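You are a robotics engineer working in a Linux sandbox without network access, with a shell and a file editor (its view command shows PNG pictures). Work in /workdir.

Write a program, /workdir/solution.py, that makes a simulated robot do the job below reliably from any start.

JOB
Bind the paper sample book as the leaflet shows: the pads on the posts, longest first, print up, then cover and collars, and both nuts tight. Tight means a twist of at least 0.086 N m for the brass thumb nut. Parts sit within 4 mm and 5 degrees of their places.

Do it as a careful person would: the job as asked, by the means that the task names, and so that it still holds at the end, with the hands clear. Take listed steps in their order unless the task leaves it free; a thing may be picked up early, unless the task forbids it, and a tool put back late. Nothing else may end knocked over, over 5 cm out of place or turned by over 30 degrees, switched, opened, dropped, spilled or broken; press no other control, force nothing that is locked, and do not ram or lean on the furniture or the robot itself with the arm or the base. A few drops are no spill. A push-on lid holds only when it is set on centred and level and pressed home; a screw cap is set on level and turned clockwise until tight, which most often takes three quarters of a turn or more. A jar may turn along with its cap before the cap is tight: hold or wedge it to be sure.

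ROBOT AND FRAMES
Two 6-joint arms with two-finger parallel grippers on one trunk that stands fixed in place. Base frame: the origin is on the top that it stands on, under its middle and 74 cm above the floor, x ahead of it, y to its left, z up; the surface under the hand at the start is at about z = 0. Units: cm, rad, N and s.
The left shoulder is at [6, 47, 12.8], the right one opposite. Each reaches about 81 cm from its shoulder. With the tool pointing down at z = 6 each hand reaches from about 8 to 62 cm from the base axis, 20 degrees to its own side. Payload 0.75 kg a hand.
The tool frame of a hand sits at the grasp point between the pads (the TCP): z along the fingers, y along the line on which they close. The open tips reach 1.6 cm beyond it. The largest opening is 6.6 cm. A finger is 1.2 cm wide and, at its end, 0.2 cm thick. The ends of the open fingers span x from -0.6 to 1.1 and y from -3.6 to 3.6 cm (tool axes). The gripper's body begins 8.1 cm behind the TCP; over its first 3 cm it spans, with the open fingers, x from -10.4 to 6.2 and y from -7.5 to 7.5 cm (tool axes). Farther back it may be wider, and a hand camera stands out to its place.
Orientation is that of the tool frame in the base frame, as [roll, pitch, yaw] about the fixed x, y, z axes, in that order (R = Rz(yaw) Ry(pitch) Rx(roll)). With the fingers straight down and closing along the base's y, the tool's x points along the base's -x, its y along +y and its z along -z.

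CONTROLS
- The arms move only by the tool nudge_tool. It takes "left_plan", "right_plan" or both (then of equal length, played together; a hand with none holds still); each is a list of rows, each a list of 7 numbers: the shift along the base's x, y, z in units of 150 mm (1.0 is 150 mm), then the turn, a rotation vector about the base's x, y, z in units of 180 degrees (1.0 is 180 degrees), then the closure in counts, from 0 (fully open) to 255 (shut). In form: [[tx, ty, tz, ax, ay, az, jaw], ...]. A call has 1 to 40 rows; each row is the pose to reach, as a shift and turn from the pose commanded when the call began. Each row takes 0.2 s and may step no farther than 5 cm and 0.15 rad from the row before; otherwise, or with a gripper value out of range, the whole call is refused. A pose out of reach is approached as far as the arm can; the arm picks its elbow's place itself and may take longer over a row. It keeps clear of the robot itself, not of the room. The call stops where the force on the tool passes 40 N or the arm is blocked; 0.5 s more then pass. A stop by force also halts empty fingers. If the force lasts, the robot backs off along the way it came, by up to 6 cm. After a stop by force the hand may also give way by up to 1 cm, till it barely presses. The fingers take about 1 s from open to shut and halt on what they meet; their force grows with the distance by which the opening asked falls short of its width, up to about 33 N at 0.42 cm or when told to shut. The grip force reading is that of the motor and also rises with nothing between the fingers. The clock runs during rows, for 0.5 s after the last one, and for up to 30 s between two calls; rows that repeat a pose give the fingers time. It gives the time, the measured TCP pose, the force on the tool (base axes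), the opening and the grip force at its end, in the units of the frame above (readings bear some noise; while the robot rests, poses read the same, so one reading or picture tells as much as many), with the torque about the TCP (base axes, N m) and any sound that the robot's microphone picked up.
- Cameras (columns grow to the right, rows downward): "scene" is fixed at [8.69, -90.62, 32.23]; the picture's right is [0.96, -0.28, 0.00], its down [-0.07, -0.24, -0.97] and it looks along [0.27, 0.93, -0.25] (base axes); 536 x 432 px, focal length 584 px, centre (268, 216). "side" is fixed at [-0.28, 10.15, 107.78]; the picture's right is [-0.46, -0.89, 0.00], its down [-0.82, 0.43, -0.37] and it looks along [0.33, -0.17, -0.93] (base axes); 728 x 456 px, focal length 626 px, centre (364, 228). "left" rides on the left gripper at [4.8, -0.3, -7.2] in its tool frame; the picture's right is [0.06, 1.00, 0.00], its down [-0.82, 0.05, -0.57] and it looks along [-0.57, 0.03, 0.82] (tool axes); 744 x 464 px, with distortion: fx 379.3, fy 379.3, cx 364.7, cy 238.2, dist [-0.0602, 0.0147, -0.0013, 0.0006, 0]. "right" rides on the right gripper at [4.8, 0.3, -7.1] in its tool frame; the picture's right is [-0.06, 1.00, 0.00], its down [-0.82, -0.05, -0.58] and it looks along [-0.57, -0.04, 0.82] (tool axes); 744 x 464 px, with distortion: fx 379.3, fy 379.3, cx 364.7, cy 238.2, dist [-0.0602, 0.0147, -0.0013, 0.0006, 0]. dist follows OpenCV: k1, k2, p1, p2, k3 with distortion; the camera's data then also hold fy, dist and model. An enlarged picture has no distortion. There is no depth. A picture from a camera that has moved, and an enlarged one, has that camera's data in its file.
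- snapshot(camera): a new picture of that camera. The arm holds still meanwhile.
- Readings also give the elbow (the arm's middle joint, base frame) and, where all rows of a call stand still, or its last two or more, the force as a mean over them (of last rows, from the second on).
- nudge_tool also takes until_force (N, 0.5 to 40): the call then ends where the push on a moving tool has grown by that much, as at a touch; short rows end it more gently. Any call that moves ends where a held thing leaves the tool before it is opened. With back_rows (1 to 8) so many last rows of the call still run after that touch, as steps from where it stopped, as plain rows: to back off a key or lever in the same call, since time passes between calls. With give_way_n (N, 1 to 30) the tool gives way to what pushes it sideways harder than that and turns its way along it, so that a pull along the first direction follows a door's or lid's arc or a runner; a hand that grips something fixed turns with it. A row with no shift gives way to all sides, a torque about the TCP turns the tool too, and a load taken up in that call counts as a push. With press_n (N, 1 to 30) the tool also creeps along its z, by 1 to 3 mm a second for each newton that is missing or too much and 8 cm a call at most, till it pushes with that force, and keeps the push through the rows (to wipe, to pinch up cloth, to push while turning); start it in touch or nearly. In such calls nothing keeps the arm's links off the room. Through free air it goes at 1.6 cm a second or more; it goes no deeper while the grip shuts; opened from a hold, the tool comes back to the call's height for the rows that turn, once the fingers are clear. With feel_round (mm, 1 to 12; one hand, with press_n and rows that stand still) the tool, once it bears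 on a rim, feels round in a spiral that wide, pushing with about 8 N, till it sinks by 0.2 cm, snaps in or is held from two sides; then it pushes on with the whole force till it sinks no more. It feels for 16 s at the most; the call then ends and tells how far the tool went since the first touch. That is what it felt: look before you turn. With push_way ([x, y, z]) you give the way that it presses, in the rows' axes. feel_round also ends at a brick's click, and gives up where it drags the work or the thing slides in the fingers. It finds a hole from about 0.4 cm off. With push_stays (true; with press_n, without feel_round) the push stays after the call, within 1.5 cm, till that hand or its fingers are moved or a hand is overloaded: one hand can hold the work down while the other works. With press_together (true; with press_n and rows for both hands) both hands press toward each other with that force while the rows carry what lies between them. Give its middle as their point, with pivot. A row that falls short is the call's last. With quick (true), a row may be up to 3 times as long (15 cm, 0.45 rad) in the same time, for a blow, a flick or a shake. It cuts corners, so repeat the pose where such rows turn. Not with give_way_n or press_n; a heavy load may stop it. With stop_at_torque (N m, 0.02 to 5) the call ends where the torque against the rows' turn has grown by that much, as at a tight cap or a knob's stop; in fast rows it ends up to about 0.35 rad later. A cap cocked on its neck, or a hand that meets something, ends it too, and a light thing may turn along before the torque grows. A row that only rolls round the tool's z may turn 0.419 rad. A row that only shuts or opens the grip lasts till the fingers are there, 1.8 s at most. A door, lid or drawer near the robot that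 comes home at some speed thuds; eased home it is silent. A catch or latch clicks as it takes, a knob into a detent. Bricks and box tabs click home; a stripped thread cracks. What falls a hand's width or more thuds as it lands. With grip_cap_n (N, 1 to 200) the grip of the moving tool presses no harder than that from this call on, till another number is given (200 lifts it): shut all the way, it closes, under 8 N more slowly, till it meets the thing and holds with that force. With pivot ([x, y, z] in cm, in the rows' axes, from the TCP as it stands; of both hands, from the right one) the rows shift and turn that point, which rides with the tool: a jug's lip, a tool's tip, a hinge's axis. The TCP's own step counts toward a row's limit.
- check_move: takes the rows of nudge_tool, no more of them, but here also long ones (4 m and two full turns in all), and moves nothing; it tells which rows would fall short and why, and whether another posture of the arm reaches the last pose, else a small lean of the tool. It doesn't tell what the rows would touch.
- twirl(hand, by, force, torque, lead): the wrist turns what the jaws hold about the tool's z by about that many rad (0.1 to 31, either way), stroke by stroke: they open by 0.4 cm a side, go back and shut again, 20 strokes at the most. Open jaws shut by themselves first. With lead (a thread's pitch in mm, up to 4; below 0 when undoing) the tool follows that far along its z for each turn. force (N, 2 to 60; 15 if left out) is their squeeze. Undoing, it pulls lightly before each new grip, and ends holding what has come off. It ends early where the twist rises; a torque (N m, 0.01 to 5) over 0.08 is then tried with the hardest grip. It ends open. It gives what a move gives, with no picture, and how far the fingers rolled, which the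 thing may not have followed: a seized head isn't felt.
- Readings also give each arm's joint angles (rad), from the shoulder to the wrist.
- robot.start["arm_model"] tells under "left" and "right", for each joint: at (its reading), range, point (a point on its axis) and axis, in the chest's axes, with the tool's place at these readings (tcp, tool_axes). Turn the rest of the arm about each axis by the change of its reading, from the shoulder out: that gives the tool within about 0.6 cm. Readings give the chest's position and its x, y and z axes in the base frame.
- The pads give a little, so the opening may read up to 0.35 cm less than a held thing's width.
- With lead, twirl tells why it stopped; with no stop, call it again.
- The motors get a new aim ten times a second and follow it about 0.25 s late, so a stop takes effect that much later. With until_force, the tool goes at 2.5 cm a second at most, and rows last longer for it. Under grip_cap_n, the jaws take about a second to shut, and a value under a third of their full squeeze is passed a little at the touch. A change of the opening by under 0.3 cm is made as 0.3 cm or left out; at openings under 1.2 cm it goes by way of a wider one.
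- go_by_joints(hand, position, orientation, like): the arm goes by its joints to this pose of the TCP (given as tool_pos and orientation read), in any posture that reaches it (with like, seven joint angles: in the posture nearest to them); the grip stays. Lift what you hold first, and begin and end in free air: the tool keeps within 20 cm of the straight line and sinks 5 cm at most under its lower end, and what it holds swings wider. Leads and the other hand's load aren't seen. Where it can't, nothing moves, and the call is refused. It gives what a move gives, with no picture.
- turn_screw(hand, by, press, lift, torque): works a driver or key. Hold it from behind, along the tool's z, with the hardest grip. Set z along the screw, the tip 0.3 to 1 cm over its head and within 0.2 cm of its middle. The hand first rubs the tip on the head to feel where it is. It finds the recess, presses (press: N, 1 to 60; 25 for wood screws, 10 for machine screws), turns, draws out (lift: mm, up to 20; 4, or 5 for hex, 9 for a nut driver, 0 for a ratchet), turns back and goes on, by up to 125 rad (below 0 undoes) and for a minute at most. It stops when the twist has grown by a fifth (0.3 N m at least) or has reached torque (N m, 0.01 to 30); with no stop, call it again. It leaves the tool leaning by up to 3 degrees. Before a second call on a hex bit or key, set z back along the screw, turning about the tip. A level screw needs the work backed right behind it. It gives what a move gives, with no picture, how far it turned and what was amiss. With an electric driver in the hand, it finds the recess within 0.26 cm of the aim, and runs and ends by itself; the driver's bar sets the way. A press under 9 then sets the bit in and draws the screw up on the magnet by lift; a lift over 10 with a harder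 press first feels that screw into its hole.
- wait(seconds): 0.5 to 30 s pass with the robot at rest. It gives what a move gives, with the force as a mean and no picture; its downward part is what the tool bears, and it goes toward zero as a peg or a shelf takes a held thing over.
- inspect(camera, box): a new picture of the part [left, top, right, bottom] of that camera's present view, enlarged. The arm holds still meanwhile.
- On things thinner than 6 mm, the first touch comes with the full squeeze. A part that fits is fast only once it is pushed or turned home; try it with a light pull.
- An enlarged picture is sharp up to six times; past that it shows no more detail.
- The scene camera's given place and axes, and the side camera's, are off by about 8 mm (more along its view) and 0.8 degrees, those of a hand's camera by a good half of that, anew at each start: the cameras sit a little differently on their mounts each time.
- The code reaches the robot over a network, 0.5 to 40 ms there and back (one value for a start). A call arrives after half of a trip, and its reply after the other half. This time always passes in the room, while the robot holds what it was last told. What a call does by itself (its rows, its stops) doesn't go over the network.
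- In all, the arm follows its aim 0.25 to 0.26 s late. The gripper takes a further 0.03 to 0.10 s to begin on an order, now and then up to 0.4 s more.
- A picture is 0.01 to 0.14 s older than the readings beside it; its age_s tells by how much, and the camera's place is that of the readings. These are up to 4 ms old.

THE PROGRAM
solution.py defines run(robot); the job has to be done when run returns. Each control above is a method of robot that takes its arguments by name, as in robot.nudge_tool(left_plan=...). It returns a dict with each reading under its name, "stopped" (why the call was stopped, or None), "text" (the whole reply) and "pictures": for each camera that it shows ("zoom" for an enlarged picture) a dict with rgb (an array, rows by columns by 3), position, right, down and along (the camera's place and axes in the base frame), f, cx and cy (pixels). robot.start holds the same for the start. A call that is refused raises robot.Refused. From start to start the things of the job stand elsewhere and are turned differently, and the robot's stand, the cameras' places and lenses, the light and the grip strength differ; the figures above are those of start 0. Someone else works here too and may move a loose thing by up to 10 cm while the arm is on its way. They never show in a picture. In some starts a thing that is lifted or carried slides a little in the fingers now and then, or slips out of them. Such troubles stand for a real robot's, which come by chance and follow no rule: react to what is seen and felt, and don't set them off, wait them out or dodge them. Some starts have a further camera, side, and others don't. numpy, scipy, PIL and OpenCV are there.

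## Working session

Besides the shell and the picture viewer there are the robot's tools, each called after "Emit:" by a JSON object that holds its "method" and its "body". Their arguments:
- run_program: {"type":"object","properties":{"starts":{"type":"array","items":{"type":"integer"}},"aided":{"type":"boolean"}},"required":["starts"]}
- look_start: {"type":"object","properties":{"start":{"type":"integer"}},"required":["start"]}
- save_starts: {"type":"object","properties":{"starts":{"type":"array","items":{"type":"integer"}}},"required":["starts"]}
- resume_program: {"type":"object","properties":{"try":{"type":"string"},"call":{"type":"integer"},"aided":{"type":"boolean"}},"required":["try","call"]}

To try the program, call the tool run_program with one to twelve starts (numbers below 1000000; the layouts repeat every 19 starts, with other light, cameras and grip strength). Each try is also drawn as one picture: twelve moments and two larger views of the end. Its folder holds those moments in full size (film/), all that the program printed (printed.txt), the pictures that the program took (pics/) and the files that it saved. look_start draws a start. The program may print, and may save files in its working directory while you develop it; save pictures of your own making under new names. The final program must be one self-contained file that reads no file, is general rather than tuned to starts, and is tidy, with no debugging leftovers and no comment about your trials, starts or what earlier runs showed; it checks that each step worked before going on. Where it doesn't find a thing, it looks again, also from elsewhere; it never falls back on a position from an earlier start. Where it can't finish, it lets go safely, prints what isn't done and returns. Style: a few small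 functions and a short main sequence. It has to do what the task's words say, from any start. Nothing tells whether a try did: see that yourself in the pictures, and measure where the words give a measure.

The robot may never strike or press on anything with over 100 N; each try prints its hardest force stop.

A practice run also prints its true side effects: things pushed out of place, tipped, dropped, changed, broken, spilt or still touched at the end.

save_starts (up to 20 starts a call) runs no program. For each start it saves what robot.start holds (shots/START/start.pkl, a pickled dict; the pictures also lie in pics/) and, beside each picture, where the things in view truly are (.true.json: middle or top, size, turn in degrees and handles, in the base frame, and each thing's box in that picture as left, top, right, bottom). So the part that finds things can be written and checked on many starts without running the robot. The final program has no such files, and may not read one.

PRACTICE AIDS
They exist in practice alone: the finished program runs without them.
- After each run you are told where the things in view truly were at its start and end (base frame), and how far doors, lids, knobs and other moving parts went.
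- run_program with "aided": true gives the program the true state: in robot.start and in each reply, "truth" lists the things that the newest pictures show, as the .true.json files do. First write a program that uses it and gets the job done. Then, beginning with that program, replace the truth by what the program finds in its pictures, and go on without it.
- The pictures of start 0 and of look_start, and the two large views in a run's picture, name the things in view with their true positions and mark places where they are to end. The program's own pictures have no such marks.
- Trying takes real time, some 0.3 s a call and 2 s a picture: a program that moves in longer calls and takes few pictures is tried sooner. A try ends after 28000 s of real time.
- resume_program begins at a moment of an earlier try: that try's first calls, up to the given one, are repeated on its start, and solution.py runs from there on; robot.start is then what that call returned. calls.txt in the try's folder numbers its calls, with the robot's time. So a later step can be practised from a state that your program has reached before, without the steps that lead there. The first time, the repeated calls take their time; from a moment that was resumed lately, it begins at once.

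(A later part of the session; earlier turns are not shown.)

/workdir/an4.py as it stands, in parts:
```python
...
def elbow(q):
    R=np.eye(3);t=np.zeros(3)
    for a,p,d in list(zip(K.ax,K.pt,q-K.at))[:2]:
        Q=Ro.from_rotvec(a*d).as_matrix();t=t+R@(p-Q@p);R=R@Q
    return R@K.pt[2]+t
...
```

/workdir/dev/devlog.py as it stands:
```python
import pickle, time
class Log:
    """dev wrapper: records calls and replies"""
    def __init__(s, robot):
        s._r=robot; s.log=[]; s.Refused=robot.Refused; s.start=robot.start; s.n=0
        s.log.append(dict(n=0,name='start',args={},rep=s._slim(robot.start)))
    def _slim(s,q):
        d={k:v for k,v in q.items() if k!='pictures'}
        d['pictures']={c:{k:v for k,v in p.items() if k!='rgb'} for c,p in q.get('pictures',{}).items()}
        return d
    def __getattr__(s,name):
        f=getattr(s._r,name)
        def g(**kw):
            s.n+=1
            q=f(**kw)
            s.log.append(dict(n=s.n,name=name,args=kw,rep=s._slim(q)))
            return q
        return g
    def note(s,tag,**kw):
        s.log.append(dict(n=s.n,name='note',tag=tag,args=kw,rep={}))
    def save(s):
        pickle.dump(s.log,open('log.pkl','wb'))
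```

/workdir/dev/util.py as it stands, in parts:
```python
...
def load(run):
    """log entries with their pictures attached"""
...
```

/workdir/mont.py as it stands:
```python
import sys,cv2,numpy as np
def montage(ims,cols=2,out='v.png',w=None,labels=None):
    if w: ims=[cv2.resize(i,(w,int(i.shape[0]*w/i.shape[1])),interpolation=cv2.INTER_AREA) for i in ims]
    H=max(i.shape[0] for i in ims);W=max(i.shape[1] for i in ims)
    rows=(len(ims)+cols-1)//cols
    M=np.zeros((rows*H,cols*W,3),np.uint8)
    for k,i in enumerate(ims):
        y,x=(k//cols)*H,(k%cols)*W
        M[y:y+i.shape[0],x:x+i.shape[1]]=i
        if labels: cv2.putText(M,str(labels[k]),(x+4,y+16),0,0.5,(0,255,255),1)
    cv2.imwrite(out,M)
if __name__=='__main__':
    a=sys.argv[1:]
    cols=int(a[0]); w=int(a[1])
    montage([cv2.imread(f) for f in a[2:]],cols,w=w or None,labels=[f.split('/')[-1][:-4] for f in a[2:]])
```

```bash
mkdir -p /workdir/src; cd /workdir; cat > src/a_base.py <<'EOF'
"""Bind the paper sample book: pads, cover, collars and nuts go onto the two posts.

Lengths are in cm. A pose is a 4 x 4 matrix in the base frame. A pad's frame lies on its top
face, midway between its holes, with x towards the near end of the holes' edge.
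"""
import itertools

import cv2
import numpy as np
from scipy.optimize import least_squares
from scipy.spatial.transform import Rotation


# ---------------------------------------------------------------- poses

def turn(vector):
    return cv2.Rodrigues(np.array(vector, float))[0]


def pose(position=(0, 0, 0), axes=np.eye(3)):
    result = np.eye(4)
    result[:3, :3], result[:3, 3] = axes, position
    return result


def level(x, y, z, yaw=0.0):
    return pose((x, y, z), turn((0, 0, yaw)))


def pointing(tilt=0.0):
    """A tool that points down, closes along y and has its tips swung towards x by tilt."""
    return pose(axes=turn((0, np.pi - tilt, 0)))


def moved(start, step):
    """The pose after a shift and a turn, both in base axes."""
    return pose(start[:3, 3] + step[:3], turn(step[3:]) @ start[:3, :3])


def raised(start, height):
    return pose((0, 0, height)) @ start


def gap(start, goal):
    """The step that moves start to goal."""
    spin = Rotation.from_matrix(goal[:3, :3] @ start[:3, :3].T).as_rotvec()
    return np.r_[goal[:3, 3] - start[:3, 3], spin]


def apply(frame, points):
    return np.asarray(points, float) @ frame[:3, :3].T + frame[:3, 3]


def heading(frame):
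    return np.arctan2(frame[1, 0], frame[0, 0])


inv, norm = np.linalg.inv, np.linalg.norm

EOF
cat > src/b_arm.py <<'EOF'

# ---------------------------------------------------------------- arms

JOINTS = [0, 1, 3, 4, 5, 6]
DEAD_BAND = np.array([3, 20, 9, 5, 5, 2]) * 1e-3    # how far each joint trails its command
OPEN, SHUT = 0, 255


def camera_pose(picture):
    axes = np.array([picture["right"], picture["down"], picture["along"]]).T
    return pose(picture["position"], Rotation.from_matrix(axes).as_matrix())


class Arm:
    """One arm: its kinematics, the errors of its readings, and moves that allow for friction."""

    def __init__(self, robot, side):
        self.robot, self.side = robot, side
        start = robot.start
        model = start["arm_model"][side]
        chest = pose(start["chest position"], np.array(start["chest axes"]).T)
        self.rest = np.array(model["at"])[JOINTS]
        self.limits = np.array(model["range"])[JOINTS]
        self.points = apply(chest, model["point"])[JOINTS]
        self.axes = np.array(model["axis"])[JOINTS] @ chest[:3, :3].T
        self.axes /= norm(self.axes, axis=1)[:, None]
        self.home = self.reading(start)
        self.mount = inv(self.home) @ camera_pose(start["pictures"][side])
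        self.errors = np.zeros(8)
        self.lens = np.eye(4)
        self.slack = np.zeros(6)
        self.jaw = OPEN
        self.take(start)

    def reading(self, reply):
        axes = Rotation.from_euler("xyz", reply[self.side + "_orientation"]).as_matrix()
        return pose(reply[self.side + "_tool_pos"], axes)

    def take(self, reply):
        self.reply = reply
        self.q = self.solve(self.reading(reply), np.array(reply[self.side + "_joint angles"])[JOINTS], self.chain)

    def chain(self, q):
        """The tool's pose as the motors read it, and its Jacobian."""
        frame, axes, points = np.eye(4), [], []
        for axis, point, angle in zip(self.axes, self.points, q - self.rest):
            axes.append(frame[:3, :3] @ axis)
            points.append(apply(frame, point))
            spin = turn(axis * angle)
            frame = frame @ pose(point - spin @ point, spin)
        frame = frame @ self.home
        return frame, np.hstack([np.cross(axes, frame[:3, 3] - points), axes]).T

    def true(self, q):
        """As chain, with the joints' offsets and the sag of shoulder and elbow."""
        sag = np.zeros(6)
        sag[1:3] = self.errors[6:] * self.chain(q)[1][2, 1:3] / 50
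        return self.chain(q + self.errors[:6] + sag)

    def solve(self, goal, q, model=None):
        for _ in range(30):
            frame, jacobian = (model or self.true)(q)
            step = np.linalg.lstsq(jacobian, gap(frame, goal), rcond=None)[0]
            q = q + step / max(1, 2 * norm(step))
            if norm(step) < 1e-5:
                return q
        return None

    @property
    def tool(self):
        return self.true(self.q)[0]

    def play(self, aims, jaws=None, **options):
        """Send poses, as read, that start from the present one."""
        q = self.q
        here = self.chain(q)[0]
        rows = [[*map(float, gap(here, aim) / np.repeat([15, np.pi], 3)), self.jaw] for aim in aims]
        self.take(self.robot.nudge_tool(**{self.side + "_plan": rows}, **options))
        asked = self.solve(aims[-1], self.q, self.chain)
        if asked is not None:
            self.slack = np.clip(self.slack + asked - self.q, -DEAD_BAND, DEAD_BAND)
        return self.reply["stopped"]

    def move(self, goal, pace=3.0, **options):
        """Go straight to a true pose, at about pace cm a row."""
        end = self.solve(goal, self.q)
        change = end - self.q
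        lead = np.where(abs(change) > 1e-3, np.sign(change) * DEAD_BAND - self.slack, 0)
        first, last = self.chain(self.q + lead)[0], self.chain(end + lead)[0]
        spin = max(abs(change[0] - change[5]), norm(gap(first, last)[3:]))
        count = int(min(36, max(norm(gap(first, last)[:3]) / pace, spin / 0.08) + 2))
        aims = []
        for part in np.linspace(0, 1, count + 1):
            part -= 0.05 * np.sin(2 * np.pi * part)
            axes = self.chain(self.q + lead + part * change)[0][:3, :3]
            aims.append(pose(first[:3, 3] + part * (last - first)[:3, 3], axes))
        return self.play(aims + aims[-1:], **options)
EOF
cat > dev/collect1.py <<'EOF'

def run(robot):
    robot=Log(robot)
    try: main(robot)
    finally: robot.save()
def main(robot):
    arms={s:Arm(robot,s) for s in ('left','right')}
    truth={(t['name'],tuple(t['centre'])):t for t in robot.start['truth']}
    def go(a,T,tag):
        a.take(robot.log[[i for i,e in enumerate(robot.log) if 'left_tool_pos' in e['rep']][-1]]['rep'])
        if a.solve(T,a.q) is None: return False
        s=a.move(T); robot.note('move',side=a.side,goal=T,err=gap(a.tool,T),q=a.q,stop=s)
        if s: print('stopped',tag,s)
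        return True
    def snap(a,tag,**kw):
        robot.note('pic',what=tag,side=a.side,**kw)
        r=robot.snapshot(camera=a.side)
        for t in r.get('truth',[]): truth[(t['name'],tuple(t['centre']))]=t
    for s,a in arms.items():
        sg=1 if s=='left' else -1
        go(a,level(28,sg*26,33)@pointing(0),'up')
    for s,a in arms.items():
        sg=1 if s=='left' else -1
        for tilt in (20,0,-22):
            go(a,level(24,sg*24,40)@pointing(np.radians(tilt))@pose((-4.75,0,7.1)),'survey');snap(a,'survey')
    board=[t for t in truth.values() if t['name']=='back board']
    by=board[0]['centre'][1] if board else -10
    rng=np.random.default_rng(int(robot.start['left_tool_pos'][0]*100))
    for s,a in arms.items():
        sg=1 if s=='left' else -1
        for t in sorted(truth.values(),key=lambda t:t['centre'][1]):
            x,y,z=t['centre']
            if y*sg<0: continue
            if 'pad' in t['name'] or 'cover' in t['name']:
                L=t['size'][1];F=level(x,y,2,np.radians(t['yaw']+90))
                h=max(10,L*0.9)
                for tl in (0,10,20):
                    if go(a,F@pose((-L/2+2,0,h))@pointing(np.radians(tl)),t['name']): snap(a,'pad',truth=t);break
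            elif 'nut' in t['name'] or 'collar' in t['name']:
                yaw=np.arctan2(y-47*sg,x-6)*0.5
                for tl in (0,10,20,30):
                    if go(a,level(x,y,0.6,yaw)@pointing(np.radians(tl))@pose((0,0,-13)),t['name']):
                        snap(a,'small',truth=t)
                        robot.note('pic',what='smallzoom',side=a.side,truth=t);robot.inspect(camera=s,box=[241,55,489,210]);break
        for x,dy,z,yaw,tl in ((24,0,22,0,0),(32,6*sg,17,0,0),(30,0,14,-20*sg,10),(33,0,11.5,0,0)):
            if go(a,level(x,by+dy,z,np.radians(yaw))@pointing(np.radians(tl)),'board'): snap(a,'board',by=by)
        go(a,raised(a.tool,10),'up')
        go(a,level(28,sg*36,30)@pointing(0),'up')
    robot.note('truth',truth=list(truth.values()))
EOF
cat src/a_base.py src/b_arm.py dev/devlog.py dev/collect1.py > solution.py; python3 -c "
import pickle,solution as S,numpy as np,time
class R: start=pickle.load(open('shots/0/start.pkl','rb'))
a=S.Arm(R,'left');print(a.q,a.tool);t=time.time();print(a.solve(S.level(28,26,33)@S.pointing(0),a.q),time.time()-t);print(S.pointing(.3))"
```

```text
[9.60280e-01 5.91320e-01 7.51020e-01 3.50000e-04 1.81322e+00 9.59060e-01] [[-9.99975324e-01 -5.18473736e-04 -7.00582655e-03  3.49900000e+01]
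 [-5.92639035e-04  9.99943767e-01  1.05883053e-02  5.52000000e+00]
 [ 6.99994283e-03  1.05921960e-02 -9.99919400e-01  2.12000000e+01]
 [ 0.00000000e+00  0.00000000e+00  0.00000000e+00  1.00000000e+00]]
[ 7.61039329e-01 -1.28788336e-01  1.37142778e+00  4.28982614e-04
  1.90034553e+00  7.59321688e-01] 0.0016715526580810547
[[-0.95533649  0.          0.29552021  0.        ]
 [ 0.          1.          0.          0.        ]
 [-0.29552021  0.         -0.95533649  0.        ]
 [ 0.          0.          0.          1.        ]]
```

Emit:
{"method": "run_program", "body": {"starts": [0,2], "aided": true}}

```text
start 0: the program ran to its end; ended at 81 s after 64 calls; force stops 0; side effects: none; picture: runs/008_start0/film.png
truly, at the start (base frame, cm): black sample pad middle [32.1, -36.9, 1.7], turned -86.0 degrees; purple sample pad middle [35.9, 43.2, 1.7], turned -106.0 degrees; blue sample pad middle [31.2, 26.6, 1.7], turned -106.0 degrees; teal sample pad middle [30.9, -19.7, 1.7], turned -86.0 degrees; green sample pad middle [33.5, 34.9, 1.7], turned -106.0 degrees; yellow sample pad middle [30.3, -11.2, 1.7], turned -86.0 degrees; orange sample pad middle [31.5, -28.3, 1.7], turned -86.0 degrees; red sample pad middle [28.8, 18.3, 1.7], turned -106.0 degrees; pink sample pad middle [46.6, 23.1, 1.7], turned -90.0 degrees; leather cover middle [46.6, 14.5, 1.7], turned -90.0 degrees; steel collar middle [46.6, -6.0, 0.3], turned -32.0 degrees; steel collar middle [15.8, -6.3, 0.3], turned -169.0 degrees; brass thumb nut middle [50.4, -6.5, 0.6], turned -52.0 degrees; brass thumb nut middle [41.1, -45.1, 0.6], turned -133.0 degrees; back board middle [31.3, 0.0, 4.4], turned -90.0 degrees; ribbed rest middle [46.6, 18.8, 0.7], turned -90.0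 degrees
truly, at the end (base frame, cm): black sample pad middle [32.1, -36.9, 1.7], turned -86.0 degrees; purple sample pad middle [35.9, 43.2, 1.7], turned -106.0 degrees; blue sample pad middle [31.2, 26.6, 1.7], turned -106.0 degrees; teal sample pad middle [30.9, -19.7, 1.7], turned -86.0 degrees; green sample pad middle [33.5, 34.9, 1.7], turned -106.0 degrees; yellow sample pad middle [30.3, -11.2, 1.7], turned -86.0 degrees; orange sample pad middle [31.5, -28.3, 1.7], turned -86.0 degrees; red sample pad middle [28.8, 18.3, 1.7], turned -106.0 degrees; pink sample pad middle [46.6, 23.1, 1.7], turned -90.0 degrees; leather cover middle [46.6, 14.5, 1.7], turned -90.0 degrees; steel collar middle [46.6, -6.0, 0.3], turned -32.0 degrees; steel collar middle [15.8, -6.3, 0.3], turned -169.0 degrees; brass thumb nut middle [50.4, -6.5, 0.6], turned -52.0 degrees; brass thumb nut middle [41.1, -45.1, 0.6], turned -133.0 degrees; ribbed rest middle [32.3, 30.7, 0.7], turned -106.0 degrees; ribbed rest middle [31.2, -24.0, 0.7], turned -86.0 degrees

start 2: the program ran to its end; ended at 73 s after 58 calls; force stops 0; side effects: none; picture: runs/008_start2/film.png
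truly, at the start (base frame, cm): black sample pad middle [25.1, -32.0, 1.7], turned -109.0 degrees; purple sample pad middle [34.5, 53.7, 1.7], turned -97.0 degrees; blue sample pad middle [32.4, 36.6, 1.7], turned -97.0 degrees; teal sample pad middle [30.6, -15.7, 1.7], turned -109.0 degrees; green sample pad middle [33.5, 45.2, 1.7], turned -97.0 degrees; yellow sample pad middle [33.3, -7.5, 1.7], turned -109.0 degrees; orange sample pad middle [27.9, -23.8, 1.7], turned -109.0 degrees; red sample pad middle [31.3, 28.1, 1.7], turned -97.0 degrees; pink sample pad middle [47.7, 34.3, 1.7], turned -92.0 degrees; leather cover middle [47.4, 25.7, 1.7], turned -92.0 degrees; steel collar middle [20.1, 3.0, 0.3], turned -12.0 degrees; steel collar middle [43.0, 0.6, 0.3], turned -57.0 degrees; brass thumb nut middle [44.9, -21.1, 0.7], turned 88.0 degrees; brass thumb nut middle [29.7, 0.6, 0.6], turned -164.0 degrees; back board middle [31.3, 10.0, 4.4], turned -90.0 degrees; ribbed rest middle [29.2, -19.8, 0.7], turned -109.0 degrees
truly, at the end (base frame, cm): black sample pad middle [25.1, -32.0, 1.7], turned -109.0 degrees; purple sample pad middle [34.5, 53.7, 1.7], turned -97.0 degrees; blue sample pad middle [32.4, 36.6, 1.7], turned -97.0 degrees; teal sample pad middle [30.6, -15.7, 1.7], turned -109.0 degrees; green sample pad middle [33.5, 45.2, 1.7], turned -97.0 degrees; yellow sample pad middle [33.3, -7.5, 1.7], turned -109.0 degrees; orange sample pad middle [27.9, -23.8, 1.7], turned -109.0 degrees; red sample pad middle [31.3, 28.1, 1.7], turned -97.0 degrees; pink sample pad middle [47.7, 34.3, 1.7], turned -92.0 degrees; leather cover middle [47.4, 25.7, 1.7], turned -92.0 degrees; steel collar middle [20.1, 3.0, 0.3], turned -12.0 degrees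; steel collar middle [43.0, 0.6, 0.3], turned -57.0 degrees; brass thumb nut middle [44.9, -21.1, 0.7], turned 88.0 degrees; brass thumb nut middle [29.7, 0.6, 0.6], turned -164.0 degrees; ribbed rest middle [32.9, 40.9, 0.7], turned -97.0 degrees; ribbed rest middle [29.2, -19.8, 0.7], turned -109.0 degrees
```

```bash
cd /workdir; cat > dev/util.py <<'EOF'
import numpy as np, pickle, cv2, glob, json, os, sys
sys.path.insert(0,'/workdir')
np.set_printoptions(precision=3,suppress=True,linewidth=200)
from mont import montage
def load(run):
    """log entries with their pictures attached"""
    L=pickle.load(open(run+'/log.pkl','rb'))
    files=sorted((f for f in glob.glob(run+'/pics/*.png') if not os.path.basename(f).startswith('000')),key=lambda f:int(os.path.basename(f).split('_')[0]))
    k=0; last=L[0]['rep']; out=[]; note={}
    for e in L[1:]:
        if e['name']=='note' and e['tag']=='pic': note=e['args']
        if 'left_tool_pos' in e['rep']: last=e['rep']
        for c,p in e['rep'].get('pictures',{}).items():
            if k>=len(files): break
            assert c in files[k],(c,files[k])
            out.append(dict(n=e['n'],cam=e['args'].get('camera'),kind=c,file=files[k],meta=p,read=last,note=note)); k+=1
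    return L,out
def pic(e):
    p=dict(e['meta']); p['rgb']=cv2.imread(e['file'])[:,:,::-1].copy(); return p
class Fake:
    def __init__(s,L,run=None):
        s.start=dict(L[0]['rep'])
        if run:
            s.start['pictures']={c:dict(p,rgb=cv2.imread(f'{run}/pics/000_{c}.png')[:,:,::-1].copy()) for c,p in s.start['pictures'].items()}
def lib(*names):
    import types
    m=types.ModuleType('S'); src=''.join(open(f).read() for f in sorted(glob.glob('/workdir/src/*.py')) if not names or os.path.basename(f)[0] in names)
    open('/tmp/lib_src.py','w').write(src)
    exec(compile(src,'/tmp/lib_src.py','exec'),m.__dict__); return m
EOF
python3 -c "
import sys;sys.path.insert(0,'dev')
from util import *
L,P=load('runs/008_start2')
for e in L:
    if e['name']=='note' and e['tag']=='move': a=e['args'];print(a['side'],a['goal'][:3,3],a['err'][:3],np.degrees(a['err'][3:]))
montage([cv2.imread(e['file']) for e in P if e['note']['what']=='survey'],2)
"
```

```text
left [28. 26. 33.] [-0.01 -0.1  -0.79] [ 0.435  0.23  -0.205]
right [ 28. -26.  33.] [ 0.17 -0.09 -0.01] [-0.092 -0.401  0.092]
left [30.892 24.    34.953] [ 0.142 -0.04   0.133] [-0.197 -0.461  0.652]
left [28.75 24.   32.9 ] [-0.15  0.1   0.32] [-0.26  -0.575 -0.72 ]
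left [25.744 24.    31.638] [-0.246  0.18   0.028] [ 0.084 -0.116  0.057]
right [ 30.892 -24.     34.953] [ 0.002 -0.13   0.073] [ 0.194 -0.175 -0.537]
right [ 28.75 -24.    32.9 ] [-0.02 -0.11  0.14] [-0.091 -0.286  0.091]
right [ 25.744 -24.     31.638] [-0.136 -0.06  -0.042] [-0.138  0.113  0.079]
left [40.966  1.579 13.403] [ 0.006 -0.041  0.743] [-0.747 -0.565 -0.257]
left [29.7  0.6 13.6] [ 0.08 -0.01  0.77] [-0.686 -0.721  0.306]
left [20.1  3.  13.6] [ 0.1   0.01 -0.31] [ 0.39   0.496 -0.157]
left [46.151 25.744 12.   ] [ 0.311 -0.026 -1.96 ] [1.471 1.666 0.232]
left [28.57  28.435 12.   ] [ 0.06   0.065 -0.63 ] [0.701 0.722 0.086]
left [45.701 34.37  12.   ] [ 0.001 -0.16   0.14 ] [ 0.216  0.279 -0.075]
left [25.948 37.392 17.3  ] [-0.002 -0.148 -0.34 ] [0.474 0.749 0.199]
left [28.537 45.809 14.6  ] [-0.043 -0.181  0.05 ] [ 0.077 -0.125 -0.32 ]
left [27.304 54.584 18.65 ] [ 0.134 -0.006 -0.59 ] [-0.116  1.226 -0.093]
left [24. 10. 22.] [-0.17 -0.14  0.51] [-2.325  0.403  0.083]
left [32. 16. 17.] [0.29 0.14 0.31] [-0.492 -0.401 -0.09 ]
left [30. 10. 14.] [-0.1  -0.19  0.48] [-0.829 -0.522  0.215]
left [33.  10.  11.5] [0.16 0.15 0.39] [ 0.089 -0.516  0.606]
left [32.84  9.85 21.11] [-0.12 -0.01  0.15] [-0.299 -0.169 -0.226]
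left [28. 36. 30.] [-0.4  -0.03 -1.35] [ 1.123  0.003 -0.32 ]
right [ 17.536 -29.395  20.   ] [-0.014  0.185 -0.43 ] [-0.69   1.268 -0.01 ]
right [ 24.591 -22.661  12.   ] [ 0.101 -0.031  0.26 ] [-0.34  -0.005 -0.402]
right [ 44.9 -21.1  13.6] [-0.03 -0.16 -0.08] [-0.164 -0.169  0.007]
right [ 25.163 -13.828  15.95 ] [-0.107  0.012 -0.2  ] [-0.133  0.773  0.111]
right [29.282 -6.116 13.25 ] [0.032 0.154 0.32 ] [ 0.232  0.042 -0.23 ]
right [29.25 -6.27 22.93] [ 0.09 -0.08 -0.68] [-0.969  0.207 -0.173]
right [ 28. -36.  30.] [-0.07  0.12 -1.14] [-0.894 -0.515  0.038]
```

View /workdir/v.png

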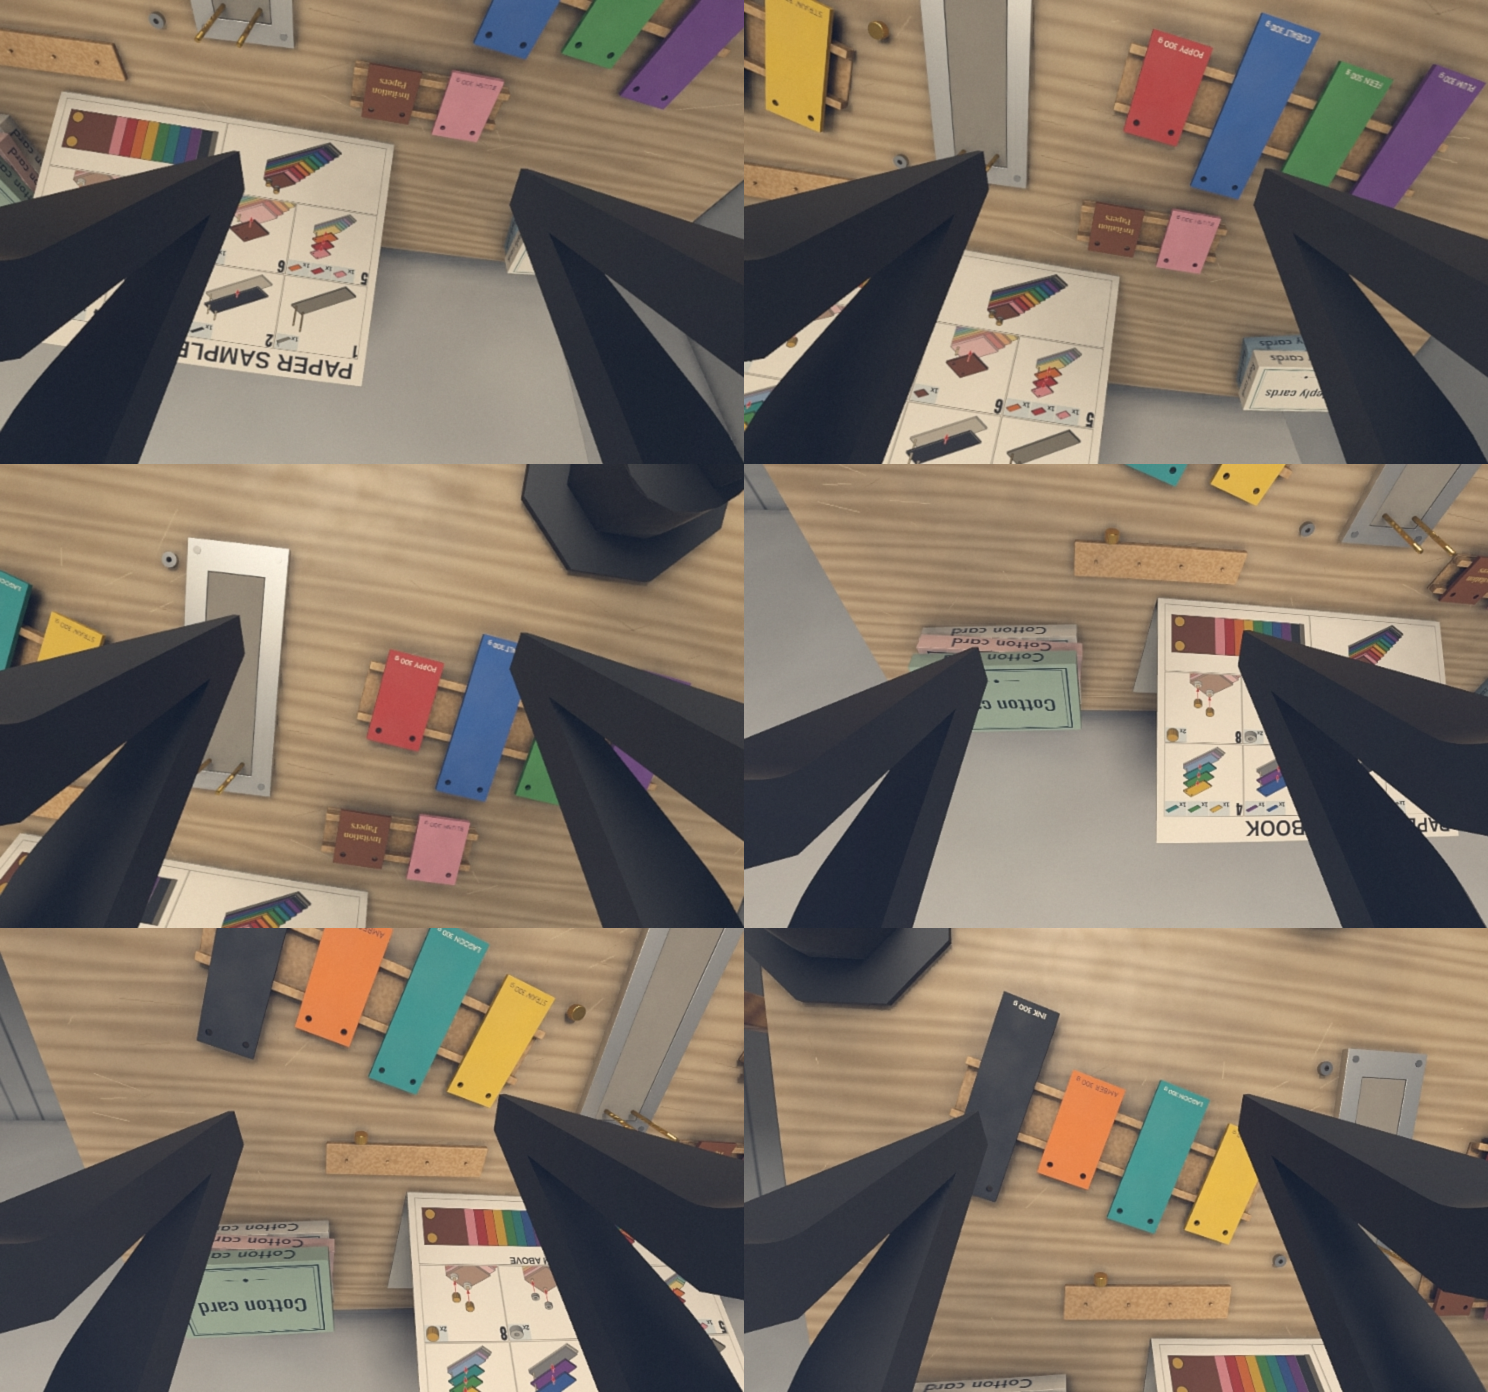

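```bash
cd /workdir; python3 -c "
import sys;sys.path.insert(0,'dev')
from util import *
ims=[]
for r in ('runs/008_start2','runs/008_start0'):
    L,P=load(r)
    ims+=[cv2.imread(e['file']) for e in P if e['note']['what']=='smallzoom']
montage(ims,2)
"
```

```text
(no output)
```

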